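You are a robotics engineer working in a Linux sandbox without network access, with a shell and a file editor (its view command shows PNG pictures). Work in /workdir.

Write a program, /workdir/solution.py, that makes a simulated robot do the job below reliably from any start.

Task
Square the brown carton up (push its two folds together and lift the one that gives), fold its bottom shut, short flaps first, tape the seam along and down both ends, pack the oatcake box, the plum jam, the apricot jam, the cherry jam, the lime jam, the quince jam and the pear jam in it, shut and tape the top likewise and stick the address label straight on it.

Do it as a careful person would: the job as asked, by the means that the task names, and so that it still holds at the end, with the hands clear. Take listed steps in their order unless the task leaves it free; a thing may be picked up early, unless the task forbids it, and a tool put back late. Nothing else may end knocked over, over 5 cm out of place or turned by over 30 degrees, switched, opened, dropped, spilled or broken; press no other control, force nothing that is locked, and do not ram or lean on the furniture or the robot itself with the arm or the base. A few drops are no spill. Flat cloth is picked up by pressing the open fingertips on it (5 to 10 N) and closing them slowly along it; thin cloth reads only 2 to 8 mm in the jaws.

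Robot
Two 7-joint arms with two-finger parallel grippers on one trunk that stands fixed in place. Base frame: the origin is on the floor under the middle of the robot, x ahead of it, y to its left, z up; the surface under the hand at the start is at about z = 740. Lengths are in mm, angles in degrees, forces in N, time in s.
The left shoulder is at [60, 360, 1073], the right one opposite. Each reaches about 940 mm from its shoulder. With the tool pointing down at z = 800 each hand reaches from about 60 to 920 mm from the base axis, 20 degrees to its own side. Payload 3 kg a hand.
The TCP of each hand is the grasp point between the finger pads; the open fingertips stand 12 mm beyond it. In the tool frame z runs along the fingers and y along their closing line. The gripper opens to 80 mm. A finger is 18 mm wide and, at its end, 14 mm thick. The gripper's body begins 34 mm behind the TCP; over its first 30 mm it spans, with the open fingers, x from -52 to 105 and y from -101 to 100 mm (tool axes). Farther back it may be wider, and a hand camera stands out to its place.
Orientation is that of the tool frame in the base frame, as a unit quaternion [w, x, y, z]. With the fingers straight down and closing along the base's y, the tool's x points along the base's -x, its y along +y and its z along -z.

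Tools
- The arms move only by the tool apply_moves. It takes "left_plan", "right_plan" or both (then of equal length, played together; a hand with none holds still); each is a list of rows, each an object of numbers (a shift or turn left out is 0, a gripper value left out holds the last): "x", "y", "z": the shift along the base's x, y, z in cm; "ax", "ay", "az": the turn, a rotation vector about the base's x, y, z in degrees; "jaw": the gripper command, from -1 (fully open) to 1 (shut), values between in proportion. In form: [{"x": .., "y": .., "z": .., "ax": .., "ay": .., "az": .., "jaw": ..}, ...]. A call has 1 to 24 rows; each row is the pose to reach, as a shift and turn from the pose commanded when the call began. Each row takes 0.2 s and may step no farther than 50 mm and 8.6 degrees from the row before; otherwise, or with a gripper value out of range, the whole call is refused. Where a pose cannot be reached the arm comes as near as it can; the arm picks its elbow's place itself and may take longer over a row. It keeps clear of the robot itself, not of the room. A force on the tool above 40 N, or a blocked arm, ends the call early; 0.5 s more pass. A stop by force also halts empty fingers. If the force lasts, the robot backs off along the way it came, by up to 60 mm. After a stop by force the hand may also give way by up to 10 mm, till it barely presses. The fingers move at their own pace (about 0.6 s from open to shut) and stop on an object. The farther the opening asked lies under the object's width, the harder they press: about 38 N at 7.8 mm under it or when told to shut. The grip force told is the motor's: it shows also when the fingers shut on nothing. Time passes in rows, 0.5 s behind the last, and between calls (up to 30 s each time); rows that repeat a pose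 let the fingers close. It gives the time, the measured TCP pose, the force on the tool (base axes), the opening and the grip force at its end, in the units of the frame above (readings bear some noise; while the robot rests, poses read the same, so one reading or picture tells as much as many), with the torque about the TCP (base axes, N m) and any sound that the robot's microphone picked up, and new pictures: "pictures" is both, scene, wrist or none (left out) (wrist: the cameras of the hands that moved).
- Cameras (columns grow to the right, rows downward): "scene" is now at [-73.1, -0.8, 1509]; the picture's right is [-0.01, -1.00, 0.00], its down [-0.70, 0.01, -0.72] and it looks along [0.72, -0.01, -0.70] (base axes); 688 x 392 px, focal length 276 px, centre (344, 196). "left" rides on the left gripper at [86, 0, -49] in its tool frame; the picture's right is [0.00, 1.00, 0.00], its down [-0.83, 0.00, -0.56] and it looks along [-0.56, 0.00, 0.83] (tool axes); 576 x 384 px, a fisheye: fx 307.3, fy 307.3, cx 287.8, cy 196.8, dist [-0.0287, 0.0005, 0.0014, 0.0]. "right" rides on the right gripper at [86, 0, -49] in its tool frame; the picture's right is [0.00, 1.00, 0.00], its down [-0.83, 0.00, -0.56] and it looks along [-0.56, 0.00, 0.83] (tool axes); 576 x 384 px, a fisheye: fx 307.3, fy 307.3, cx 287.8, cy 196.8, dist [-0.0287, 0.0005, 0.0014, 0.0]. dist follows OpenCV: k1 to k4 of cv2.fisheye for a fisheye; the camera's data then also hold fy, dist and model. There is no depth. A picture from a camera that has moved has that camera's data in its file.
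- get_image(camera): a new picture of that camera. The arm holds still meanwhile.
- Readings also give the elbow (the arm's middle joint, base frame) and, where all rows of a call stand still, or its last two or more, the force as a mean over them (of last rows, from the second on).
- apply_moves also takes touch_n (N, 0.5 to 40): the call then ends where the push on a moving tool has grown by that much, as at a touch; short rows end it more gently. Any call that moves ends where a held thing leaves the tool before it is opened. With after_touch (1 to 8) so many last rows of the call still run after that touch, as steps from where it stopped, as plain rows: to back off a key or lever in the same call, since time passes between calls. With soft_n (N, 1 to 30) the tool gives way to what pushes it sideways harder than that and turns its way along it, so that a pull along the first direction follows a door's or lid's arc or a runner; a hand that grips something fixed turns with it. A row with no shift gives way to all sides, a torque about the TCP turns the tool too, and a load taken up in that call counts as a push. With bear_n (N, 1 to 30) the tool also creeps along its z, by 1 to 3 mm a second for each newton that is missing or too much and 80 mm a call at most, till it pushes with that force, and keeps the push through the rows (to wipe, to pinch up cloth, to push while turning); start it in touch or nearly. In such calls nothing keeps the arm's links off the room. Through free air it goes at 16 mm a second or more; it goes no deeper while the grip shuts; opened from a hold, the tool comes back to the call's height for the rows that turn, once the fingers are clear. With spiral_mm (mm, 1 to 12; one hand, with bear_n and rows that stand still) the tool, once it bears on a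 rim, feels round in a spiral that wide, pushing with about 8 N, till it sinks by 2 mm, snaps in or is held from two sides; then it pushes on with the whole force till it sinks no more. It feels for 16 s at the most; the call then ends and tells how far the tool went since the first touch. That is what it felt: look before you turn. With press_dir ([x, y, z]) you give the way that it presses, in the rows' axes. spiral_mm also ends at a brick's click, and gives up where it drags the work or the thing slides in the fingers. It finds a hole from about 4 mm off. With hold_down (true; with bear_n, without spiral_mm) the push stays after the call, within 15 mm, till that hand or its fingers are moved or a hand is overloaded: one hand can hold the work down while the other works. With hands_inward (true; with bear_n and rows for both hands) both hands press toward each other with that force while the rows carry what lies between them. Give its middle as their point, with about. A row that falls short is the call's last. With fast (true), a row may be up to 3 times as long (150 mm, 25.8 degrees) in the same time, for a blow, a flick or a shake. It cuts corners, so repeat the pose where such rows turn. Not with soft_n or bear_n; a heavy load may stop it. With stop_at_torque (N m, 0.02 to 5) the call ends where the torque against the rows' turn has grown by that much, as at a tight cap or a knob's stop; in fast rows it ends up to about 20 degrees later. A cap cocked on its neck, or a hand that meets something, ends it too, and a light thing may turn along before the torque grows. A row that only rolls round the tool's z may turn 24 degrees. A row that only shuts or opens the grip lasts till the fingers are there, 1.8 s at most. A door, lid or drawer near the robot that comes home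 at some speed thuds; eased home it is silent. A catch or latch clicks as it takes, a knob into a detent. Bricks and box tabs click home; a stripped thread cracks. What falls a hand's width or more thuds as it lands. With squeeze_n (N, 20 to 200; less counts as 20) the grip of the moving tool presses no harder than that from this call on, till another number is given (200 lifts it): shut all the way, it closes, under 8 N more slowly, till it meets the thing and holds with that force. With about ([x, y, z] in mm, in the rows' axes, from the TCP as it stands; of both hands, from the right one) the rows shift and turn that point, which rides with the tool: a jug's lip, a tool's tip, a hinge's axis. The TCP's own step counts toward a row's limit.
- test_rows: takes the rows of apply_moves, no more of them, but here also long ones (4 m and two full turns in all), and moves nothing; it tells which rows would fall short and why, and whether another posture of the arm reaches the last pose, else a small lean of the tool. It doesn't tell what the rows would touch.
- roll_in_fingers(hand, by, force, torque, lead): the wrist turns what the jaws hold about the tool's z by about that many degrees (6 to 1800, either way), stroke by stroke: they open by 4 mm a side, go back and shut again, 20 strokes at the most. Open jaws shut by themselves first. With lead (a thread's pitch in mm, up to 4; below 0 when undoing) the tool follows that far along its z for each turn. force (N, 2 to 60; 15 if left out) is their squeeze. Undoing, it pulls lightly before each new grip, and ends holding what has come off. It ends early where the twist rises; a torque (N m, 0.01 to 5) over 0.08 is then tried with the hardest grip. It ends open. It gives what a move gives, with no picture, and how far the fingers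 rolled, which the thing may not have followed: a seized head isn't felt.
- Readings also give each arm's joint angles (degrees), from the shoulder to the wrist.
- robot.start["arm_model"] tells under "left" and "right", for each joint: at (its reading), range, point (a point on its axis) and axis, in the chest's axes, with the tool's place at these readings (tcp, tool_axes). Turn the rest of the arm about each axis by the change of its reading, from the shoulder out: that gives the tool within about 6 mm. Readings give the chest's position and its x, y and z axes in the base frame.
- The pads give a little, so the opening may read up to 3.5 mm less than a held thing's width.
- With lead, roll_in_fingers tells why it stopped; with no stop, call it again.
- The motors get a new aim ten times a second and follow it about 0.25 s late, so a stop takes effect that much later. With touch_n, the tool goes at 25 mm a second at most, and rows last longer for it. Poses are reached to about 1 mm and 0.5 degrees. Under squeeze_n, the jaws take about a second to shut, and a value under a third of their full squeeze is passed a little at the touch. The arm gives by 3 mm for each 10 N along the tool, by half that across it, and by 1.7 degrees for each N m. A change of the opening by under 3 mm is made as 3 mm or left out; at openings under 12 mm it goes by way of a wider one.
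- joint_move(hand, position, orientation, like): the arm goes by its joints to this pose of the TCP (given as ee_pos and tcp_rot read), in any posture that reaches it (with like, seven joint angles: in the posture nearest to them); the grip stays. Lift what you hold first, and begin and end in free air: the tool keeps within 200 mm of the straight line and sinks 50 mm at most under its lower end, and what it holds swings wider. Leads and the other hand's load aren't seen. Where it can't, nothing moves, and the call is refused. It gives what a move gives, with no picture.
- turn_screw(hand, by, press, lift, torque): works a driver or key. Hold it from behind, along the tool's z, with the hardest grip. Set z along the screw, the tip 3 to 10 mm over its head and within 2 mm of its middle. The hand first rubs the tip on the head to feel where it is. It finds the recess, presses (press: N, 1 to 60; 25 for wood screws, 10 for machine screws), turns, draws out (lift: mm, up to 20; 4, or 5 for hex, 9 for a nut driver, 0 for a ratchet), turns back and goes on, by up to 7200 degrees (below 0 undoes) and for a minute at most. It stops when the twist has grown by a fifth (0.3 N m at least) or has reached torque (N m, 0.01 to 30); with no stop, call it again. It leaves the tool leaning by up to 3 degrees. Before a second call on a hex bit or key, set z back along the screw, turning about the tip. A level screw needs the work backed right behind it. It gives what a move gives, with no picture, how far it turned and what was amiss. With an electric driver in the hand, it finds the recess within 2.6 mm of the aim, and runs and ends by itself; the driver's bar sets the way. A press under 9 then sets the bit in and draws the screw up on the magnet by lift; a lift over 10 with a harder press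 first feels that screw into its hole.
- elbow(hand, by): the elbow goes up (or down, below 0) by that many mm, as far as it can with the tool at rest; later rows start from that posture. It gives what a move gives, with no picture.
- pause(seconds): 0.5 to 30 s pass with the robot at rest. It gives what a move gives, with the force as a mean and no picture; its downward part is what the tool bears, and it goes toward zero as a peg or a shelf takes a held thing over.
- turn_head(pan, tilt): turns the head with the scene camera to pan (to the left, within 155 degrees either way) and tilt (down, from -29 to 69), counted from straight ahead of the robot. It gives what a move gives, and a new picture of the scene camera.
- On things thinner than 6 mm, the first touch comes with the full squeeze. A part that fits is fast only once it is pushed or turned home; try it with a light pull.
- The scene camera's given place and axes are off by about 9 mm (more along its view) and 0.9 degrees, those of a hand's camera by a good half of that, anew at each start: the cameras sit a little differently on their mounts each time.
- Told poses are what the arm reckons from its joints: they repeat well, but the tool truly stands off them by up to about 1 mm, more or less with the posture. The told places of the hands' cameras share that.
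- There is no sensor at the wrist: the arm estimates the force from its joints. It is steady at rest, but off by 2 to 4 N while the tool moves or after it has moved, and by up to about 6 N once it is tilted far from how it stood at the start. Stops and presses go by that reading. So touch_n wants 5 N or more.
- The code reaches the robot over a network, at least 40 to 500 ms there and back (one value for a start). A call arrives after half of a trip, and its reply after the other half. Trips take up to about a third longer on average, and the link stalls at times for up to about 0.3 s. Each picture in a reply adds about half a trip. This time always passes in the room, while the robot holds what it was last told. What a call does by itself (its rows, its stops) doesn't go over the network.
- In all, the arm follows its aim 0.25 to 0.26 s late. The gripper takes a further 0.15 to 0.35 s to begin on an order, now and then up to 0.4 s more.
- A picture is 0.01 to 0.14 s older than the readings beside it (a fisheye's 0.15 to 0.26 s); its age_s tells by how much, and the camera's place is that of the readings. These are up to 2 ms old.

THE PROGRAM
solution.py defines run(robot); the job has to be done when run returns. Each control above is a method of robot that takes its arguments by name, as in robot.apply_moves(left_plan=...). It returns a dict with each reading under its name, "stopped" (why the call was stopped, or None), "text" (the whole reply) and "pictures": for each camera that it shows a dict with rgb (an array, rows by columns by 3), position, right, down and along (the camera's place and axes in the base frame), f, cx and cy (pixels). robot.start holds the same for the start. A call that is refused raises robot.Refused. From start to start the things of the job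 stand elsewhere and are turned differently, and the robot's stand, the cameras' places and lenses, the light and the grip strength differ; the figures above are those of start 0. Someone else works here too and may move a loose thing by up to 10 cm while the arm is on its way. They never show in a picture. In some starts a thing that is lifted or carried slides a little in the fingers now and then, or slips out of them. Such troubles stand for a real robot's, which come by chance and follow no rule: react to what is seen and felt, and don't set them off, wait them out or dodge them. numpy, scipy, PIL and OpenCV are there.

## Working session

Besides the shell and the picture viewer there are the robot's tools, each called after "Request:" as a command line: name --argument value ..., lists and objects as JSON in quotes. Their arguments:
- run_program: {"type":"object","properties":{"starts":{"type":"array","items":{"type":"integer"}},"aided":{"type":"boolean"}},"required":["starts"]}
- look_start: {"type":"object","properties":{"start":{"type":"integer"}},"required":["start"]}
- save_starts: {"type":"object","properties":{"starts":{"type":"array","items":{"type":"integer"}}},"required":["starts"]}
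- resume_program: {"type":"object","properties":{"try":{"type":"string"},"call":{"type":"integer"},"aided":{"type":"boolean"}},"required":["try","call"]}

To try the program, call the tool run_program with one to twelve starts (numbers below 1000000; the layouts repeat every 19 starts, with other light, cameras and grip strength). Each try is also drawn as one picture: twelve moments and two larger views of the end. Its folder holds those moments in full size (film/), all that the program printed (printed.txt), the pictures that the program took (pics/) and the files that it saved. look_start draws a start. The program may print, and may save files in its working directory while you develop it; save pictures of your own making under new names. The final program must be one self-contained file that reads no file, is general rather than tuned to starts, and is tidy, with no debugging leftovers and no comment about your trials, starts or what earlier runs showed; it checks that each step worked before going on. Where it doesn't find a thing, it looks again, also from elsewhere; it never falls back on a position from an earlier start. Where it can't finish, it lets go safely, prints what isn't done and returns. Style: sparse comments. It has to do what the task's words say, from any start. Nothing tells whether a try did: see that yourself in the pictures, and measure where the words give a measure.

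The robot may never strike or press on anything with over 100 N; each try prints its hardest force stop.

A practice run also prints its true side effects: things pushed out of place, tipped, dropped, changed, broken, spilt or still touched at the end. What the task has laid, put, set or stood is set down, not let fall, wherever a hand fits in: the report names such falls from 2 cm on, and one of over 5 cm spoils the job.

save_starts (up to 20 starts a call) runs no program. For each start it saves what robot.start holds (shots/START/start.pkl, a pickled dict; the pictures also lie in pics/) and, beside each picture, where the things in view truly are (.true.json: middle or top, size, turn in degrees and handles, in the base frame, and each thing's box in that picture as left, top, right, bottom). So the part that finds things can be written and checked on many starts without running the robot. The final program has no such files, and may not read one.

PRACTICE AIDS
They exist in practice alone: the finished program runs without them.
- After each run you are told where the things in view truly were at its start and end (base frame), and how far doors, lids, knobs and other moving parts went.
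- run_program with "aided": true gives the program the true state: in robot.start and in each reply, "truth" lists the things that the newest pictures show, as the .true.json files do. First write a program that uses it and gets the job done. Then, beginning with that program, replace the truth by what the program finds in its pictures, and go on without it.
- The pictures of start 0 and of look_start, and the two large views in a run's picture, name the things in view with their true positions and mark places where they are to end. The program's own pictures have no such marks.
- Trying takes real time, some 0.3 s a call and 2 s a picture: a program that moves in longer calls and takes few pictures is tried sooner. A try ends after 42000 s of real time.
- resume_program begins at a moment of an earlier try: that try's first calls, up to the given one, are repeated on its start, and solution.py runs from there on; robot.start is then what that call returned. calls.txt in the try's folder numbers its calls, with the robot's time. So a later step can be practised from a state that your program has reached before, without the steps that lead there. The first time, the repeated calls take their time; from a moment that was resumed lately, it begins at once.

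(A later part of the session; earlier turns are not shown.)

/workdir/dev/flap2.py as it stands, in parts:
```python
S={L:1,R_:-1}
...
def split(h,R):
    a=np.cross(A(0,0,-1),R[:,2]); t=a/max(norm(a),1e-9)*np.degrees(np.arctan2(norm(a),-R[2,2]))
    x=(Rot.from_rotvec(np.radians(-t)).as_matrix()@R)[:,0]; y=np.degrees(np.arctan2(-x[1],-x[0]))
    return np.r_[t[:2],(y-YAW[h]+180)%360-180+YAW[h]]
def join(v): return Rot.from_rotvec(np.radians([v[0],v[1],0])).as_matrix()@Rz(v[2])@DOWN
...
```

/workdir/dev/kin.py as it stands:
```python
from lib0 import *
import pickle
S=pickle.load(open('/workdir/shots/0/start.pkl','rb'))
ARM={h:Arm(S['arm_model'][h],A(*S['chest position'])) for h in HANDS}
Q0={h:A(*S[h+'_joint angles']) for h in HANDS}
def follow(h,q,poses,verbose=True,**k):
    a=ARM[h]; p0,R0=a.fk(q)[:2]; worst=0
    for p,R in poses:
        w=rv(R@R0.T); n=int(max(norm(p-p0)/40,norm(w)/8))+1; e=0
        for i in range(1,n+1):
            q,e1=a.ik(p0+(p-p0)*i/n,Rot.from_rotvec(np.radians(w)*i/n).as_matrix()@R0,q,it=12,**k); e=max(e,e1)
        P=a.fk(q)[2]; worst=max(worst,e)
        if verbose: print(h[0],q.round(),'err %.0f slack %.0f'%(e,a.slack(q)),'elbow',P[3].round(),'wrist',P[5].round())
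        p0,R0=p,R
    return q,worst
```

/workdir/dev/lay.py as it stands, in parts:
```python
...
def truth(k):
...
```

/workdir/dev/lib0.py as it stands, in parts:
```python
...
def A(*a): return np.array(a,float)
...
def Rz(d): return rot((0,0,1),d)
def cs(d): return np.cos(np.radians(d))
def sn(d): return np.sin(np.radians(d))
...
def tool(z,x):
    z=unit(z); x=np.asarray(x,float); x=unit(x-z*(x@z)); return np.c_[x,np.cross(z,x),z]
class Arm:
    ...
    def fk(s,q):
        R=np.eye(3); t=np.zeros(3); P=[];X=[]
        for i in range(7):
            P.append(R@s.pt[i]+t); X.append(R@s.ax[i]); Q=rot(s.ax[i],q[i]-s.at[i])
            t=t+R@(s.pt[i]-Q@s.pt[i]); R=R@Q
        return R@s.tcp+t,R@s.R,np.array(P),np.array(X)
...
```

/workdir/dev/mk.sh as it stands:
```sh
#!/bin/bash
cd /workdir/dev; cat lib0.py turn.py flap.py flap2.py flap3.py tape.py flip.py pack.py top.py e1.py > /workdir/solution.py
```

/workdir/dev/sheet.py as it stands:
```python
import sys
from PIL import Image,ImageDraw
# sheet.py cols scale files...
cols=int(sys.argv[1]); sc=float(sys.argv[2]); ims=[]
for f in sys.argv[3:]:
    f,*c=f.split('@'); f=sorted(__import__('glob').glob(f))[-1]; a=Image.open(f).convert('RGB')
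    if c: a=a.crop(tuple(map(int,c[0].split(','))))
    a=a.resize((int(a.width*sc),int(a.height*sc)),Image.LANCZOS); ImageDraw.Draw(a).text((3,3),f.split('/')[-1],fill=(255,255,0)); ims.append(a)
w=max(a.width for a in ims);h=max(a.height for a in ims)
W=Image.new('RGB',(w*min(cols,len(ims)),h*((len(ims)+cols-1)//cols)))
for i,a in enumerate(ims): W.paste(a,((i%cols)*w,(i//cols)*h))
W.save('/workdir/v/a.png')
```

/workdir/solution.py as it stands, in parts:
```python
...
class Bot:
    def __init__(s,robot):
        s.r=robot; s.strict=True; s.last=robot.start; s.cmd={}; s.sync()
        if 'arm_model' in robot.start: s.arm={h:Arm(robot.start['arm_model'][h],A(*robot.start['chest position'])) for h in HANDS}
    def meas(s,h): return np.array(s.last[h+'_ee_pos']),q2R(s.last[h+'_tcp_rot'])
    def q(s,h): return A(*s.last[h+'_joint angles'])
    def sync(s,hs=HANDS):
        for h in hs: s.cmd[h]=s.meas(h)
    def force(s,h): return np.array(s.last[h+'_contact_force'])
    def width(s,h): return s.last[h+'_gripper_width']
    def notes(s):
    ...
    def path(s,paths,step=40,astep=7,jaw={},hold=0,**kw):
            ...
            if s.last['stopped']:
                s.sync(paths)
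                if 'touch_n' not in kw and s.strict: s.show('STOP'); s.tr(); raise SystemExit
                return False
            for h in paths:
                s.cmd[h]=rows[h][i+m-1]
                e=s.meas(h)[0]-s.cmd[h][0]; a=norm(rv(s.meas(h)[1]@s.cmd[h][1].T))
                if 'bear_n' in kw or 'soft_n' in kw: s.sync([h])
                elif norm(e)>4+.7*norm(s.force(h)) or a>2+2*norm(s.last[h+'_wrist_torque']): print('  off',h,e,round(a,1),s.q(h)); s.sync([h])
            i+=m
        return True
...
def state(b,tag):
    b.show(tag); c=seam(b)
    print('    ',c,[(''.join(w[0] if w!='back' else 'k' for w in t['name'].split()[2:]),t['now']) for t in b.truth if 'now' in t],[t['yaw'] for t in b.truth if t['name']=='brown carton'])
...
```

```bash
cd /workdir/dev; cat > t1.py <<'E'
from kin import *
exec(open('flap2.py').read()[open('flap2.py').read().index('YAW='):].split('def fly')[0])
def labR(p,yaw=0): return Rz(yaw)@tool((cs(p),0,-sn(p)),(0,1,0))
q=A(19,27,-16,120,-14,-11,-68); a=ARM[L]
p0,R0=a.fk(q)[:2]; R1=labR(45,-92); p1=A(682,40,975)
V0,V1=split(L,R0),split(L,R1); n=16
P=[(p0+(p1-p0)*k/n,join(V0+(V1-V0)*k/n)) for k in range(1,n+1)]
for pull in (0,.03,.1): print(follow(L,q,P,False,pull=pull))
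q=A(-41,66,64,106,-19,34,-166); _,_,P,X=a.fk(q); print(P,X,P[4]-384*X[4], P[3]+60*X[3],P[3]-60*X[3])
print(S['arm_model']['left'])
E
python3 t1.py; cat ../runs/011_start0/printed.txt | cut -c1-160 | head -14
```

```text
(array([ -37.6,   59.7,   71.1,  103. ,  -17.7,   37.6, -156.4]), 2.0299125484038938e-05)
(array([ -37.8,   60.4,   71.6,  103. ,  -19. ,   37.9, -155.6]), 0.007687667083402644)
(array([ -38.3,   61.9,   72.6,  102.8,  -21.6,   38.4, -154. ]), 0.025632017370993486)
[[  59.9  360.  1073.1]
 [  59.9  360.  1073.1]
 [ 277.7  549.4 1201.6]
 [ 337.5  503.1 1168.6]
 [ 603.   267.2 1000.9]
 [ 603.   267.2 1000.9]
 [ 683.5  172.9  939.3]] [[ 0.   0.  -1. ]
 [-0.7  0.8  0. ]
 [-0.7 -0.6 -0.4]
 [-0.   0.6 -0.8]
 [-0.5  0.7  0.5]
 [ 0.3  0.7 -0.7]
 [ 0.   0.7  0.7]] [797.4  -3.4 810. ] [ 336.8  537.4 1119.4] [ 338.2  468.9 1217.9]
{'at': [5.4, -4.92, 2.98, 118.96, 0.29, 65.98, 8.27], 'range': [[-164.0, 164.0], [-99.0, 99.0], [-164.0, 164.0], [6.0, 174.0], [-164.0, 164.0], [-33.0, 179.0], [-209.0, 119.0]], 'point': [[60.0, 360.0, 0.0], [60.0, 360.0, 0.0], [33.0, 362.6, 314.8], [114.3, 350.6, 321.9], [494.6, 295.0, 240.8], [494.6, 295.0, 240.8], [581.6, 282.4, 133.8]], 'axis': [[0.0, 0.0, -1.0], [0.0941, 0.9956, 0.0], [0.0855, -0.0081, -0.9963], [0.1455, 0.9894, 0.0045], [-0.9038, 0.131, 0.4074], [0.1434, 0.9897, -0.0002], [0.0004, 0.0002, 1.0]], 'slides': [False, False, False, False, False, False, False], 'tcp': [581.6, 282.4, 33.8], 'tool_axes': [[-1.0, -0.0005, 0.0004], [-0.0005, 1.0, -0.0002], [-0.0004, -0.0002, -1.0]]}
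50 [-208.3  878.5] [-5.1  0.6] [51.5] [('l', [43.0, 877.0]), ('r', [-91.0, 743.0]), ('b', [-197.0, 877.0])]
60 [-199.8  895.8] [-7.6  3.3] [62.2] [('l', [52.0, 896.0]), ('r', [-107.0, 743.0]), ('b', [-188.0, 893.0])]
70 [-190.2  908.1] [-5.6  5.1] [72.1] [('l', [61.0, 910.0]), ('r', [-123.0, 743.0]), ('b', [-179.0, 904.0])]
80 [-179.4  916.4] [-4.6  4.5] [82.8] [('l', [71.0, 921.0]), ('r', [-141.0, 743.0]), ('b', [-168.0, 911.0])]
88 [-173.1  919.5] [-6.5  7.6] [91.2] [('l', [77.0, 923.0]), ('r', [-160.0, 743.0]), ('b', [-162.0, 913.0])]
('s', 20) [-173.   919.4] [-6.1 12.1] [91.5] [('l', [78.0, 923.0]), ('r', [-160.0, 743.0]), ('b', [-162.0, 913.0])]
('s', 24) [-172.1  919.1] [-6.5 18.7] [91.9] [('l', [78.0, 923.0]), ('r', [-160.0, 743.0]), ('b', [-161.0, 913.0])]
('s', 28) [-171.5  918.3] [-7.  22.8] [92.5] [('l', [80.0, 923.0]), ('r', [-161.0, 743.0])]
('s', 32) [-169.5  917.1] [-5.1 26.8] [94.6] [('l', [83.0, 923.0]), ('r', [-164.0, 743.0])]
  note: stopped in row 2 (right hand): the force on the tool passed its limit at 40 N (the readings are from after the stop); the commanded pose is now the meas
left away [-169.2  915.4] [-2.6  2.4] [91.1] [('r', [-158.0, 743.0]), ('b', [-155.0, 913.0])]
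[ 22.3  44.2   4.3  77.4 -38.1  80.5 -50.3]
  off right [ 1.1  4.3 11.7] 1.2 [ 24.9  47.7   4.8  71.3 -37.4  84.  -49.6]
100 [-134.2  915.5] [-2.1  0.3] [35.7] [('b', [-214.0, 843.0]), ('r', [-76.0, 743.0])]
```

```bash
cd /workdir/dev; python3 - <<'E'
from lay import *
seen=set()
for k in range(19):
    for n,t in truth(k).items():
        if n in('label feeder','blue tape gun','address label','brown carton','brown carton left wall') and n not in seen: seen.add(n); print(k,t)
E
cd ..; grep -l . runs/03[89]*/printed.txt runs/04[0-4]*/printed.txt | head; ls runs/03[89]*/pics runs/04[0-2]*/pics | grep -v json | head -40; head -c 600 runs/063_start0/pics/544_right.json
```

```text
0 {'name': 'address label', 'centre': [845.0, 295.0, 815.0], 'size': [76.0, 114.0, 0.0], 'yaw': -90.0, 'tilt': 0, 'foot_top_z': [814.0, 816.0], 'box': [270, 235, 322, 286]}
0 {'name': 'blue tape gun', 'centre': [834.0, -371.0, 769.0], 'size': [307.0, 125.0, 58.0], 'yaw': 10.0, 'tilt': 0, 'foot_top_z': [740.0, 798.0], 'handles': [[745.0, -404.0, 769.0]], 'box': [-19, 164, 51, 281]}
0 {'name': 'brown carton left wall', 'centre': [720.0, 105.0, 749.0], 'moves': 'turns', 'axis': [-1.0, 0.0, 0.0], 'pivot': [720.0, 20.0, 750.0], 'now': 2.0, 'shut_open': [90.0, 0.0], 'box': [124, 144, 233, 200]}
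3 {'name': 'brown carton', 'centre': [689.0, 77.0, 742.0], 'size': [240.0, 101.0, 4.0], 'yaw': -90.0, 'tilt': 0, 'foot_top_z': [740.0, 743.0], 'box': [105, 91, 227, 162]}
5 {'name': 'label feeder', 'centre': [464.0, 753.0, 777.0], 'size': [120.0, 118.0, 75.0], 'yaw': -50.0, 'tilt': 0, 'foot_top_z': [740.0, 815.0], 'box': [445, 121, 540, 243]}
runs/038_start0/printed.txt
runs/039_start0/printed.txt
runs/040_start0/printed.txt
runs/041_start0/printed.txt
runs/042_start0/printed.txt
runs/043_start0/printed.txt
runs/044_start0/printed.txt
runs/038_start0/pics:
145_scene.png
146_scene.png
149_scene.png
151_scene.png
152_scene.png
156_scene.png
158_scene.png

runs/039_start0/pics:
146_scene.png
147_scene.png
150_scene.png
153_scene.png
155_scene.png
159_scene.png
161_scene.png
163_scene.png
165_scene.png
167_scene.png
169_scene.png

runs/040_start0/pics:
146_scene.png
147_scene.png
152_scene.png
154_scene.png

runs/041_start0/pics:
146_scene.png
147_scene.png
150_scene.png
152_scene.png
153_scene.png
158_scene.png
161_scene.png
164_scene.png
166_scene.png
169_scene.png
172_scene.png
{"position": [766.4, 54.1, 901.9], "right": [-0.9865, 0.1635, -0.0066], "down": [0.0433, 0.2991, 0.9533], "along": [0.1579, 0.9401, -0.3021], "f": 307.3, "cx": 287.8, "cy": 196.8, "fy": 307.3, "dist": [-0.0287, 0.0005, 0.0014, 0.0], "model": "fisheye", "age_s": 0.225}
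```

```bash
mkdir -p /workdir/src; cd /workdir/src; cat > p1_core.py <<'E'
"""Squares a flat carton, shuts and tapes its bottom, packs it, shuts and tapes its top, labels it."""
import cv2
import numpy as np
from scipy.optimize import least_squares
from scipy.spatial.transform import Rotation

LEFT, RIGHT = 'left', 'right'
SIDES = {LEFT: 1, RIGHT: -1}
TABLE = 740.0


class Trouble(Exception):
    """A step did not work."""


# ---------------------------------------------------------------- geometry

def vec(*values):
    return np.array(values, float)


def norm(v):
    return float(np.linalg.norm(v))


def unit(v):
    return np.asarray(v, float) / norm(v)


def cos(degrees):
    return np.cos(np.radians(degrees))


def sin(degrees):
    return np.sin(np.radians(degrees))


def bearing(v):
    return float(np.degrees(np.arctan2(v[1], v[0])))


def wrap(angle, period=360, about=0):
    return (angle - about + period / 2) % period - period / 2 + about


def turn(rotvec):
    return Rotation.from_rotvec(np.radians(rotvec)).as_matrix()


def rotvec(R):
    return np.degrees(Rotation.from_matrix(R).as_rotvec())


def Rx(angle):
    return turn(vec(angle, 0, 0))


def Ry(angle):
    return turn(vec(0, angle, 0))


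def Rz(angle):
    return turn(vec(0, 0, angle))


def tool(z, x):
    """The orientation with the fingers along z and the hand's camera on the side of x."""
    z = unit(z)
    x = unit(vec(*x) - z * (z @ x))
    return np.c_[x, np.cross(z, x), z]


DOWN = tool((0, 0, -1), (-1, 0, 0))
UP = vec(0, 0, 1)


class Frame:
    """A place and a turn on the table; heights stay those of the base frame."""

    def __init__(self, x, y, yaw):
        self.x, self.y, self.yaw = float(x), float(y), float(yaw)
        self.origin, self.R = vec(x, y, 0), Rz(yaw)

    def at(self, *p):
        return self.origin + self.R @ vec(*p)

    def points(self, P):
        return self.origin + P @ self.R.T

    def local(self, P):
        return (P - self.origin) @ self.R

    def pose(self, p, R, *more):
        return (self.at(*p), self.R @ R, *more)

    def moved(self, x, y, yaw=0):
        return Frame(*self.at(x, y, 0)[:2], self.yaw + yaw)

    def distance(self, other):
        return norm(self.origin - other.origin)


BASE = Frame(0, 0, 0)


# ---------------------------------------------------------------- arms

class Arm:
    """Kinematics of one arm, for many postures at once."""

    def __init__(self, model, chest):
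        self.zero = vec(*model['at'])
        self.low, self.high = np.array(model['range']).T
        self.points = np.array(model['point']) + chest
        self.axes = np.array([unit(a) for a in model['axis']])
        self.tcp = vec(*model['tcp']) + chest
        self.R = Rotation.from_matrix(np.array(model['tool_axes']).T).as_matrix()

    def forward(self, q):
        R, t = np.tile(np.eye(3), (len(q), 1, 1)), np.zeros((len(q), 3))
        points, axes = [], []
        for point, axis, angle in zip(self.points, self.axes, (q - self.zero).T):
            points.append(R @ point + t)
            axes.append(R @ axis)
            R = R @ turn(angle[:, None] * axis)
            t = points[-1] - R @ point
        return R @ self.tcp + t, R @ self.R, np.stack(points, 1), np.stack(axes, 1)

    def follow(self, q, p, R, rounds=3):
        """Goes to the poses by the least joint motion, as the robot does. Gives joints and miss."""
        for i in range(rounds + 1):
            tcp, now, points, axes = self.forward(q)
            error = np.c_[p - tcp, np.radians(rotvec(R @ now.transpose(0, 2, 1))) * 300]
            if i == rounds:
                return q, np.linalg.norm(error, axis=1)
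            Jt = np.radians(np.concatenate([np.cross(axes, tcp[:, None] - points), axes * 300], 2))
            step = (Jt @ np.linalg.solve(Jt.transpose(0, 2, 1) @ Jt + .02 * np.eye(6), error[..., None]))[..., 0]
            step *= np.minimum(1, 15 / (abs(step).max(1, keepdims=True) + 1e-9))
            q = np.clip(q + step, self.low, self.high)

    def slack(self, q):
        """Degrees to the nearest joint limit; a stretched elbow counts as one."""
        return np.minimum(np.minimum(q - self.low, self.high - q).min(1), q[:, 3] - 32)

    def links(self, q):
        """Balls round elbow and wrist: their middles and radii."""
        _, _, P, X = self.forward(q)
        bend = P[:, 4] + 384 * X[:, 4] * np.sign(((P[:, 3] - P[:, 4]) * X[:, 4]).sum(1))[:, None]
        return (np.stack([P[:, 2], bend, P[:, 3] + 60 * X[:, 3], P[:, 3] - 60 * X[:, 3],
                          P[:, 4] + 65 * X[:, 5], P[:, 4] - 65 * X[:, 5], P[:, 6]], 1),
                vec(72, 72, 62, 62, 58, 58, 60))


YAW_MIDDLE = {LEFT: -53, RIGHT: 57}


def lean_and_yaw(hand, R):
    axis = np.cross(-UP, R[:, 2])
    lean = axis / max(norm(axis), 1e-9) * np.degrees(np.arctan2(norm(axis), -R[2, 2]))
    return vec(*lean[:2], wrap(bearing(-(turn(-lean) @ R)[:, 0]), about=YAW_MIDDLE[hand]))


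def swing(hand, start, end, count):
    """Poses from start to end that turn the wrist the way its last joint can go."""
    share = np.arange(1, count + 1)[:, None] / count
    a, b = lean_and_yaw(hand, start[1]), lean_and_yaw(hand, end[1])
    v = a + (b - a) * share
    return list(zip(start[0] + (end[0] - start[0]) * share, turn(v * (1, 1, 0)) @ turn(v * UP) @ DOWN))


class Bot:
    """Moves the hands through waypoints (position, orientation[, opening])."""

    def __init__(self, robot):
        self.robot, self.state = robot, robot.start
        chest = vec(*robot.start['chest position'])
        self.arms = {h: Arm(robot.start['arm_model'][h], chest) for h in SIDES}
        self.aim = {h: self.pose(h) for h in SIDES}
        self.opening = {h: self.width(h) for h in SIDES}

    def pose(self, hand):
        w, x, y, z = self.state[hand + '_tcp_rot']
        return vec(*self.state[hand + '_ee_pos']), Rotation.from_quat([x, y, z, w]).as_matrix()

    def joints(self, hand):
        return vec(*self.state[hand + '_joint angles'])

    def force(self, hand):
        return vec(*self.state[hand + '_contact_force'])

    def torque(self, hand):
        return vec(*self.state[hand + '_wrist_torque'])

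    def width(self, hand):
        return self.state[hand + '_gripper_width']

    def rows(self, plans, step, degrees):
        last = {h: (*self.aim[h], self.opening[h]) for h in plans}
        rows = []
        for stops in zip(*plans.values()):
            goal = {h: (*w, last[h][2])[:3] for h, w in zip(plans, stops)}
            spin = {h: rotvec(goal[h][1] @ last[h][1].T) for h in plans}
            count = int(np.ceil(max(max(norm(goal[h][0] - last[h][0]) / step, norm(spin[h]) / degrees, 1)
                                    for h in plans)))
            for share in np.arange(1, count + 1) / count:
                rows.append({h: (last[h][0] + (goal[h][0] - last[h][0]) * share,
                                 turn(spin[h] * share) @ last[h][1], goal[h][2]) for h in plans})
            last = goal
        return rows

    def play(self, plans, frame=BASE, step=40, degrees=7, rest=0, **options):
        """Plays a list of waypoints for each hand, together, and rests some rows at the end."""
        plans = {h: [frame.pose(*w) for w in plan] for h, plan in plans.items()}
        rows = self.rows(plans, step, degrees)
        rows += rows[-1:] * rest
        for part in np.array_split(np.arange(len(rows)), -(-len(rows) // 24)):
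            self.send([rows[i] for i in part], options)

    def send(self, rows, options):
        call = {}
        for h in rows[0]:
            p0, R0 = self.aim[h]
            call[h + '_plan'] = [
                dict(zip(('x', 'y', 'z', 'ax', 'ay', 'az', 'jaw'),
                         map(float, (*(p - p0) / 10, *rotvec(R @ R0.T), np.clip(1 - w / 40, -1, 1)))))
                for p, R, w in (row[h] for row in rows)]
        self.state = self.robot.apply_moves(**call, **options)
        short = 'out of reach' in self.state['text']
        for h, (p, R, w) in rows[-1].items():
            self.aim[h] = self.pose(h) if self.state['stopped'] or short else (p, R)
            self.opening[h] = w
        if self.state['stopped']:
            raise Trouble(f"a move was stopped: {self.state['stopped']}")
        if short and max(norm(self.pose(h)[0] - w[0]) for h, w in rows[-1].items()) > 8:
            raise Trouble('a pose is out of reach')

    def go(self, hand, p, R=None, opening=None, **options):
        R = self.aim[hand][1] if R is None else R
        self.play({hand: [(p, R) if opening is None else (p, R, opening)]}, **options)

    def shift(self, shifts, frame=BASE, **options):
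        """Moves hands by one or more offsets from where they are aimed."""
        self.play({h: [(self.aim[h][0] + frame.R @ d, self.aim[h][1]) for d in np.atleast_2d(ds)]
                   for h, ds in shifts.items()}, **options)

    def grip(self, hand, opening, **options):
        self.go(hand, self.aim[hand][0], opening=opening, rest=1, **options)

    def fly(self, goals, frame=BASE, **options):
        """Goes through free air to one waypoint for each hand."""
        goals = {h: frame.pose(*w) for h, w in goals.items()}
        count = int(np.ceil(max(
            max(norm(w[0] - self.aim[h][0]) / 42, norm(lean_and_yaw(h, w[1]) - lean_and_yaw(h, self.aim[h][1])) / 6.5, 1)
            for h, w in goals.items())))
        self.play({h: [(*pose, *w[2:]) for pose in swing(h, self.aim[h], w, count)] for h, w in goals.items()},
                  step=46, degrees=8, **options)

    def reposture(self, hand, p, R, like):
        x, y, z, w = Rotation.from_matrix(R).as_quat()
        self.state = self.robot.joint_move(hand=hand, position=[float(v) for v in p], like=[float(v) for v in like],
                                           orientation=[float(v) for v in (w, x, y, z)])
        self.aim[hand] = self.pose(hand)
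        if self.state['stopped']:
            raise Trouble(f"a move was stopped: {self.state['stopped']}")

    def press(self, hand, way, newtons, tare, stiffness=3.0, reach=8):
        """Creeps along a way till the hand pushes with this force. Gives the force reached."""
        gone = 0
        for _ in range(6):
            push = (tare - self.force(hand)) @ way
            step = np.clip((newtons - push) / stiffness, max(-3, -reach - gone), min(3, reach - gone))
            if abs(newtons - push) < max(2, newtons / 6) or abs(step) < .2:
                break
            self.shift({hand: way * step}, rest=2)
            gone += step
        return (tare - self.force(hand)) @ way


E
cat > p2_view.py <<'E'
# ---------------------------------------------------------------- cameras

class View:
    """A picture with its camera; mount is the camera's own shift and turn from its told place."""

    def __init__(self, picture, mount=np.zeros(6)):
        self.rgb = np.asarray(picture['rgb'], np.float32)
        self.focal = vec(picture['f'], picture.get('fy', picture['f']))
        self.centre = vec(picture['cx'], picture['cy'])
        self.dist = picture['dist'] if picture.get('model') == 'fisheye' else None
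        self.told = vec(*picture['position']), Rotation.from_matrix(
            np.c_[picture['right'], picture['down'], picture['along']]).as_matrix()
        self.seat(mount)

    def seat(self, mount):
        self.position = self.told[0] + self.told[1] @ mount[:3]
        self.axes = self.told[1] @ turn(mount[3:])

    def bend(self, t):
        return 1 + sum(k * t ** (2 * i + 2) for i, k in enumerate(self.dist))

    def project(self, P):
        Q = (P - self.position) @ self.axes
        if self.dist is None:
            return self.centre + self.focal * Q[..., :2] / np.maximum(Q[..., 2:], 1e-6)
        r = np.hypot(Q[..., :1], Q[..., 1:2]) + 1e-9
        t = np.arctan2(r, Q[..., 2:])
        return self.centre + self.focal * Q[..., :2] * t * self.bend(np.minimum(t, 1.4)) / r

    def rays(self, pixels):
        v = (pixels - self.centre) / self.focal
        z = np.ones_like(v[..., :1])
        if self.dist is not None:
            t = r = np.hypot(v[..., :1], v[..., 1:]) + 1e-9
            for _ in range(6):
                t = r / self.bend(t)
            v, z = v * np.sin(t) / r, np.cos(t)
        return np.concatenate([v, z], -1) @ self.axes.T

    def on_level(self, pixels, z):
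        rays = self.rays(pixels)
        return self.position + rays * (z - self.position[2]) / np.minimum(rays[..., 2:], -1e-3)


E
cat > /workdir/src/dbg.py <<'E'
# ---- development only
import json, sys, time
np.set_printoptions(precision=1,suppress=True,linewidth=220)
class Spy:
    def __init__(s,r): s.r=r; s.start=r.start; s.Refused=r.Refused; s.n=0; s.tag=''; s.truth=None; s.log=open('log.jsonl','w')
    def __getattr__(s,name):
        f=getattr(s.r,name)
        def call(**k):
            out=f(**k); s.n+=1
            rec={a:v for a,v in out.items() if a not in('pictures','text')}; rec.update(n=s.n,call=name,tag=s.tag)
            note=' / '.join(l for l in out['text'].split('\n') if l.strip() and not l.startswith(('time_s','left_','right_','chest','head','truth','stops so far','picture')) and 'joints allow' not in l)
            rec['note']=note
            if name=='get_image':
                s.truth=out.get('truth'); p=out['pictures'][k['camera']]
                rec['camera']=k['camera']; rec['pic']={a:v for a,v in p.items() if a!='rgb'}
                rec['file']=f"p{s.n:03d}_{k['camera']}.png"; cv2.imwrite(rec['file'],np.asarray(p['rgb'])[...,::-1])
            elif note: print('   note',s.n,note[:260])
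            s.log.write(json.dumps(rec,default=lambda a:np.asarray(a).tolist())+'\n'); s.log.flush()
            return out
        return call
E
cat > /workdir/src/x_survey.py <<'E'
def run(robot):
    r=Spy(robot); b=Bot(r)
    y0=(b.pose(LEFT)[0][1]+b.pose(RIGHT)[0][1])/2
    k=[t for t in robot.start['truth'] if t['name']=='brown carton inside']
    T=Frame(530,max(0,min(100,k[0]['top'][1]-70)) if k else 50,0)
    def look(W):
        b.fly(W,T,rest=2)
        for h in W: r.get_image(camera=h)
        print([b.joints(h).round() for h in W])
    for x,y,z,yaw,pitch in ((20,300,1080,0,0),(130,220,1040,55,8),(100,370,940,0,8),(170,340,1080,-90,12),(240,330,1020,-170,8)):
        look({h:(vec(x,s*y,z),Rz(s*yaw)@Ry(pitch)@DOWN) for h,s in SIDES.items()})
    look({h:(vec(150,s*220,1100),Rz(-s*90)@Ry(0)@DOWN) for h,s in SIDES.items()})
    look({h:(vec(230,s*330,930),DOWN) for h,s in SIDES.items()})
E
cat > /workdir/src/mk.sh <<'E'
#!/bin/bash
cd /workdir/src; cat p[0-9]_*.py "$@" > /workdir/solution.py; python3 -m py_compile /workdir/solution.py
E
chmod +x mk.sh; ./mk.sh dbg.py x_survey.py
```

```text
(no output)
```

Request:
run_program --starts '[0,11,13]' --aided true

```text
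start 0: the program ran to its end; ended at 27 s after 21 calls; force stops 0; side effects: none; picture: runs/065_start0/film.png
truly, at the start (base frame, mm): oatcake box middle [719.0, 250.0, 770.0], turned 57.0 degrees; brown carton inside top [675.0, 70.0, 828.0], turned -90.0 degrees; plum jam middle [765.0, 368.0, 772.0], turned 77.0 degrees; apricot jam middle [563.0, 234.0, 772.0], turned 22.0 degrees; cherry jam middle [625.0, 432.0, 772.0], turned -41.0 degrees; lime jam middle [599.0, -341.0, 772.0], turned 100.0 degrees; quince jam middle [593.0, -466.0, 772.0], turned -20.0 degrees; pear jam middle [690.0, -287.0, 772.0], turned -75.0 degrees; address label middle [845.0, 295.0, 815.0], turned -90.0 degrees; brown carton back bottom flap middle [626.0, -100.0, 752.0], turned to 0.0 degrees (shut 90.0, open 0.0); brown carton back wall middle [720.0, -100.0, 752.0], turned to 178.0 degrees (shut 90.0, open 0.0); brown carton back top flap middle [814.0, -100.0, 752.0], turned to 0.0 degrees (shut 90.0, open 0.0); blue tape gun middle [834.0, -371.0, 769.0], turned 10.0 degrees; brown carton left bottom flap middle [630.0, 105.0, 749.0], turned to 0.0 degrees (shut 90.0, open 0.0); brown carton left wall middle [720.0, 105.0, 749.0], turned to 2.0 degrees (shut 90.0, open 0.0); brown carton front bottom flap middle [626.0, 70.0, 742.0], turned to 0.0 degrees (shut 90.0, open 0.0)
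truly, at the end (base frame, mm): brown carton middle [720.0, 70.0, 742.0], turned -90.0 degrees; oatcake box middle [719.0, 250.0, 770.0], turned 57.0 degrees; brown carton inside top [675.0, 70.0, 828.0], turned -90.0 degrees; plum jam middle [765.0, 368.0, 772.0], turned 77.0 degrees; apricot jam middle [563.0, 234.0, 772.0], turned 22.0 degrees; cherry jam middle [625.0, 432.0, 772.0], turned -41.0 degrees; lime jam middle [599.0, -341.0, 772.0], turned 100.0 degrees; quince jam middle [593.0, -466.0, 772.0], turned -20.0 degrees; pear jam middle [690.0, -287.0, 772.0], turned -75.0 degrees; address label middle [845.0, 295.0, 815.0], turned -90.0 degrees; blue tape gun middle [834.0, -371.0, 769.0], turned 10.0 degrees; label feeder middle [871.0, 295.0, 777.0], turned -90.0 degrees; brown carton right wall middle [720.0, -135.0, 745.0], turned to 2.0 degrees (shut 90.0, open 0.0); brown carton right top flap middle [810.0, -135.0, 745.0], turned to -0.0 degrees (shut 90.0, open 0.0); brown carton left wall middle [720.0, 105.0, 749.0], turned to 2.0 degrees (shut 90.0, open 0.0); brown carton left top flap middle [810.0, 105.0, 749.0], turned to 0.0 degrees (shut 90.0, open 0.0)
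truly, parts that move: brown carton back bottom flap turns from 90 (shut) to 0 (open) degrees: 0 at the start, 0 to 0 on the way, 0 at the end; brown carton back wall turns from 90 (shut) to 0 (open) degrees: 178 at the start, 178 to 178 on the way, 178 at the end; brown carton back top flap turns from 90 (shut) to 0 (open) degrees: 0 at the start, 0 to 0 on the way, 0 at the end; brown carton left bottom flap turns from 90 (shut) to 0 (open) degrees: 0 at the start, 0 to 0 on the way, 0 at the end; brown carton left wall turns from 90 (shut) to 0 (open) degrees: 2 at the start, 2 to 2 on the way, 2 at the end; brown carton front bottom flap turns from 90 (shut) to 0 (open) degrees: 0 at the start, 0 to 0 on the way, 0 at the end; brown carton left top flap turns from 90 (shut) to 0 (open) degrees: 0 at the start, 0 to 0 on the way, 0 at the end; brown carton right bottom flap turns from 90 (shut) to 0 (open) degrees: -0 at the start, -0 to -0 on the way, -0 at the end
[array([  5., -10.,   2., 128.,   0.,  61.,   7.]), array([  5., -10.,   2., 128.,   0.,  61.,   7.])]
[array([  8.,  15.,   4., 103.,   7.,  66.,  64.]), array([  8.,  15.,   4., 103.,   7.,  66.,  64.])]
[array([ -4.,  17.,   3., 115.,  -1.,  56.,   0.]), array([ -4.,  17.,   3., 115.,  -1.,  56.,  -0.])]
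[array([ -5.,  17.,  12.,  96., -16.,  70., -78.]), array([ -5.,  17.,  12.,  96., -16.,  70., -78.])]
[array([ -16.,   29.,   23.,   90.,  -15.,   56., -159.]), array([ -16.,   29.,   23.,   90.,  -16.,   56., -159.])]
[array([ -3.,  15.,  18.,  95.,  -5.,  70., -74.]), array([ -3.,  15.,  18.,  95.,  -5.,  71., -74.])]
[array([ 1., 35.,  2., 89., -1., 56.,  3.]), array([ 1., 35.,  1., 89., -1., 56.,  3.])]

start 11: the program ran to its end; ended at 28 s after 21 calls; force stops 0; side effects: none; picture: runs/065_start11/film.png
truly, at the start (base frame, mm): oatcake box middle [666.0, 417.0, 770.0], turned -14.0 degrees; brown carton inside top [665.0, 195.0, 828.0], turned -93.0 degrees; plum jam middle [776.0, 540.0, 772.0], turned 118.0 degrees; apricot jam middle [664.0, 530.0, 772.0], turned -15.0 degrees; cherry jam middle [787.0, 362.0, 772.0], turned 86.0 degrees; lime jam middle [650.0, -210.0, 772.0], turned -99.0 degrees; quince jam middle [644.0, -322.0, 772.0], turned -120.0 degrees; pear jam middle [732.0, -204.0, 772.0], turned -72.0 degrees; address label middle [931.0, 382.0, 815.0], turned -84.0 degrees; brown carton right bottom flap middle [609.0, -8.0, 745.0], turned to -0.0 degrees (shut 90.0, open 0.0); brown carton back bottom flap middle [607.0, 28.0, 752.0], turned to 0.0 degrees (shut 90.0, open 0.0); brown carton back wall middle [700.0, 23.0, 752.0], turned to 178.0 degrees (shut 90.0, open 0.0); brown carton back top flap middle [794.0, 18.0, 752.0], turned to 0.0 degrees (shut 90.0, open 0.0); brown carton left bottom flap middle [622.0, 232.0, 749.0], turned to 0.0 degrees (shut 90.0, open 0.0)
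truly, at the end (base frame, mm): brown carton middle [709.0, 192.0, 742.0], turned -93.0 degrees; oatcake box middle [666.0, 417.0, 770.0], turned -14.0 degrees; brown carton inside top [665.0, 195.0, 828.0], turned -93.0 degrees; plum jam middle [776.0, 540.0, 772.0], turned 118.0 degrees; apricot jam middle [664.0, 530.0, 772.0], turned -15.0 degrees; cherry jam middle [787.0, 362.0, 772.0], turned 86.0 degrees; lime jam middle [650.0, -210.0, 772.0], turned -99.0 degrees; quince jam middle [644.0, -322.0, 772.0], turned -120.0 degrees; pear jam middle [732.0, -204.0, 772.0], turned -72.0 degrees; address label middle [931.0, 382.0, 815.0], turned -84.0 degrees; label feeder middle [956.0, 385.0, 777.0], turned -84.0 degrees; blue tape gun middle [946.0, -294.0, 769.0], turned 22.0 degrees; brown carton left wall middle [711.0, 227.0, 749.0], turned to 2.0 degrees (shut 90.0, open 0.0); brown carton left top flap middle [801.0, 223.0, 749.0], turned to 0.0 degrees (shut 90.0, open 0.0); brown carton right top flap middle [788.0, -17.0, 745.0], turned to -0.0 degrees (shut 90.0, open 0.0); brown carton right wall middle [699.0, -13.0, 745.0], turned to 2.0 degrees (shut 90.0, open 0.0)
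truly, parts that move: brown carton right bottom flap turns from 90 (shut) to 0 (open) degrees: -0 at the start, -0 to -0 on the way, -0 at the end; brown carton back bottom flap turns from 90 (shut) to 0 (open) degrees: 0 at the start, 0 to 0 on the way, 0 at the end; brown carton back wall turns from 90 (shut) to 0 (open) degrees: 178 at the start, 178 to 178 on the way, 178 at the end; brown carton back top flap turns from 90 (shut) to 0 (open) degrees: 0 at the start, 0 to 0 on the way, 0 at the end; brown carton left bottom flap turns from 90 (shut) to 0 (open) degrees: 0 at the start, 0 to 0 on the way, 0 at the end; brown carton front bottom flap turns from 90 (shut) to 0 (open) degrees: 0 at the start, 0 to 0 on the way, 0 at the end; brown carton left wall turns from 90 (shut) to 0 (open) degrees: 2 at the start, 2 to 2 on the way, 2 at the end; brown carton left top flap turns from 90 (shut) to 0 (open) degrees: 0 at the start, 0 to 0 on the way, 0 at the end
[array([  1., -10.,  -5., 129.,  -1.,  61.,  -4.]), array([ 16.,  -6.,   2., 124.,   0.,  62.,  18.])]
[array([  4.,  13.,  -2., 105.,   8.,  66.,  54.]), array([18., 20.,  2., 96.,  8., 66., 72.])]
[array([ -8.,  18.,  -3., 113.,  -1.,  57., -10.]), array([  6.,  18.,   3., 113.,   1.,  57.,   8.])]
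[array([-10.,  16.,   6.,  97., -15.,  67., -88.]), array([  4.,  20.,  12.,  90., -16.,  74., -70.])]
[array([ -21.,   28.,   18.,   90.,  -12.,   55., -169.]), array([  -8.,   31.,   23.,   87.,  -17.,   58., -150.])]
[array([ -8.,  12.,  13.,  99.,  -3.,  69., -84.]), array([  7.,  21.,  17.,  87.,  -6.,  73., -65.])]
[array([-4., 35., -2., 89.,  1., 56., -6.]), array([10., 37.,  0., 86., -0., 57., 11.])]

start 13: the program ran to its end; ended at 24 s after 21 calls; force stops 0; side effects: none; picture: runs/065_start13/film.png
truly, at the start (base frame, mm): brown carton middle [665.0, 173.0, 742.0], turned -67.0 degrees; oatcake box middle [619.0, 498.0, 770.0], turned 0.0 degrees; brown carton inside top [624.0, 156.0, 828.0], turned -67.0 degrees; plum jam middle [716.0, 401.0, 772.0], turned -44.0 degrees; apricot jam middle [744.0, 552.0, 772.0], turned -98.0 degrees; cherry jam middle [951.0, 234.0, 772.0], turned -174.0 degrees; lime jam middle [592.0, -159.0, 772.0], turned 46.0 degrees; quince jam middle [584.0, -284.0, 772.0], turned 21.0 degrees; pear jam middle [756.0, -166.0, 772.0], turned -54.0 degrees; address label middle [877.0, 376.0, 815.0], turned -98.0 degrees; brown carton back bottom flap middle [644.0, -20.0, 752.0], turned to 0.0 degrees (shut 90.0, open 0.0); brown carton back wall middle [730.0, 17.0, 752.0], turned to 178.0 degrees (shut 90.0, open 0.0); brown carton front bottom flap middle [578.0, 137.0, 742.0], turned to 0.0 degrees (shut 90.0, open 0.0); brown carton back top flap middle [817.0, 53.0, 752.0], turned to 0.0 degrees (shut 90.0, open 0.0); brown carton left bottom flap middle [568.0, 171.0, 749.0], turned to 0.0 degrees (shut 90.0, open 0.0); brown carton left wall middle [651.0, 206.0, 749.0], turned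 to 2.0 degrees (shut 90.0, open 0.0)
truly, at the end (base frame, mm): brown carton middle [665.0, 173.0, 742.0], turned -67.0 degrees; oatcake box middle [619.0, 498.0, 770.0], turned 0.0 degrees; brown carton inside top [624.0, 156.0, 828.0], turned -67.0 degrees; plum jam middle [716.0, 401.0, 772.0], turned -44.0 degrees; apricot jam middle [744.0, 552.0, 772.0], turned -98.0 degrees; cherry jam middle [951.0, 234.0, 772.0], turned -174.0 degrees; lime jam middle [592.0, -159.0, 772.0], turned 46.0 degrees; quince jam middle [584.0, -284.0, 772.0], turned 21.0 degrees; pear jam middle [756.0, -166.0, 772.0], turned -54.0 degrees; address label middle [877.0, 376.0, 815.0], turned -98.0 degrees; blue tape gun middle [835.0, -279.0, 769.0], turned 13.0 degrees; label feeder middle [902.0, 372.0, 777.0], turned -98.0 degrees; brown carton left top flap middle [734.0, 240.0, 749.0], turned to 0.0 degrees (shut 90.0, open 0.0); brown carton front top flap middle [751.0, 209.0, 742.0], turned to 0.0 degrees (shut 90.0, open 0.0); brown carton right bottom flap middle [661.0, -51.0, 745.0], turned to -0.0 degrees (shut 90.0, open 0.0); brown carton right wall middle [744.0, -16.0, 745.0], turned to 2.0 degrees (shut 90.0, open 0.0)
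truly, parts that move: brown carton back bottom flap turns from 90 (shut) to 0 (open) degrees: 0 at the start, 0 to 0 on the way, 0 at the end; brown carton back wall turns from 90 (shut) to 0 (open) degrees: 178 at the start, 178 to 178 on the way, 178 at the end; brown carton front bottom flap turns from 90 (shut) to 0 (open) degrees: 0 at the start, 0 to 0 on the way, 0 at the end; brown carton back top flap turns from 90 (shut) to 0 (open) degrees: 0 at the start, 0 to 0 on the way, 0 at the end; brown carton left bottom flap turns from 90 (shut) to 0 (open) degrees: 0 at the start, 0 to 0 on the way, 0 at the end; brown carton left wall turns from 90 (shut) to 0 (open) degrees: 2 at the start, 2 to 2 on the way, 2 at the end; brown carton left top flap turns from 90 (shut) to 0 (open) degrees: 0 at the start, 0 to 0 on the way, 0 at the end; brown carton front top flap turns from 90 (shut) to 0 (open) degrees: 0 at the start, 0 to 0 on the way, 0 at the end
[array([ -1., -10.,  -2., 129.,  -0.,  61.,  -3.]), array([ 16.,  -6.,   0., 125.,   0.,  62.,  17.])]
[array([  2.,  13.,   1., 105.,   8.,  66.,  55.]), array([18., 19.,  0., 97.,  8., 66., 70.])]
[array([ -9.,  18.,  -0., 113.,  -1.,  57.,  -8.]), array([  6.,  18.,   1., 114.,   1.,  56.,   7.])]
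[array([-10.,  16.,   9.,  96., -16.,  68., -86.]), array([  4.,  19.,  10.,  91., -15.,  73., -71.])]
[array([ -21.,   29.,   21.,   90.,  -13.,   56., -167.]), array([  -7.,   30.,   21.,   88.,  -16.,   57., -152.])]
[array([ -9.,  12.,  16.,  99.,  -3.,  69., -83.]), array([  7.,  20.,  16.,  89.,  -6.,  72., -67.])]
[array([-5., 35.,  0., 88.,  0., 56., -5.]), array([10., 37., -1., 86.,  1., 57.,  9.])]
```

```bash
cd /workdir; ls runs | tail -3; ls runs/064_start0 runs/064_start0/pics
```

```text
065_start0
065_start11
065_start13ls: cannot access 'runs/064_start0': No such file or directory
ls: cannot access 'runs/064_start0/pics': No such file or directory
```

```bash
cd /workdir; ls runs/065_start0 | tr '\n' ' '; python3 dev/sheet.py 4 .8 runs/065_start13/p0*_left.png runs/065_start13/p0*_left.png[ ] 2>/dev/null || python3 dev/sheet.py 4 .8 $(ls runs/065_start13/p0*_left.png) $(ls runs/065_start11/p0*_right.png); head -c 1500 runs/065_start0/log.jsonl | head -1 | cut -c1-1200
```

```text
calls.txt film film.png log.jsonl p002_left.png p003_right.png p005_left.png p006_right.png p008_left.png p009_right.png p011_left.png p012_right.png p014_left.png p015_right.png p017_left.png p018_right.png p020_left.png p021_right.png pics printed.txt solution.py {"stopped": null, "time_s": 1.6, "left_ee_pos": [550.3, 299.7, 1080.0], "left_tcp_rot": [0.0, -0.001, 1.0, 0.0], "left_contact_force": [1.1, 0.9, -2.1], "left_mean force": [0.82, 0.79, -2.36], "left_wrist_torque": [-0.06, 0.13, -0.12], "left_gripper_width": 80.0, "left_finger_force": 0.1, "left_joint angles": [4.8, -9.5, 2.2, 128.0, 0.4, 61.4, 6.7], "left_elbow": [89.1, 354.2, 1397.9], "right_ee_pos": [550.3, -300.0, 1079.8], "right_tcp_rot": [0.0, 0.0, 1.0, 0.0], "right_contact_force": [0.5, -1.0, -1.1], "right_mean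 force": [0.32, -0.88, -0.65], "right_wrist_torque": [0.22, 0.14, 0.02], "right_gripper_width": 80.0, "right_finger_force": 0.0, "right_joint angles": [4.8, -9.5, 2.0, 128.1, 0.4, 61.4, 6.7], "right_elbow": [88.9, -355.0, 1398.0], "left joints allow a turn about the tool's z of": [220.0, -110.0], "right joints allow a turn about the tool's z of": [110.0, -220.0], "chest position": [-0.1, -0.0, 1073.1], "chest axes": [[1.0, -0.0001, 0.0], [0.0001, 1.0, 0.0], [0.0, 0.0, 1.0]], "head pan, tilt": [-0.5, 44.3], "truth": [{"name": "oatcake box", "centre": [719.0, 250.0, 770.0], "size": [100.0, 40.0, 60.0], "yaw": 57.0, "tilt": 0, "foot_top_z": [740.0, 800.0]}, {"name": "brown
```

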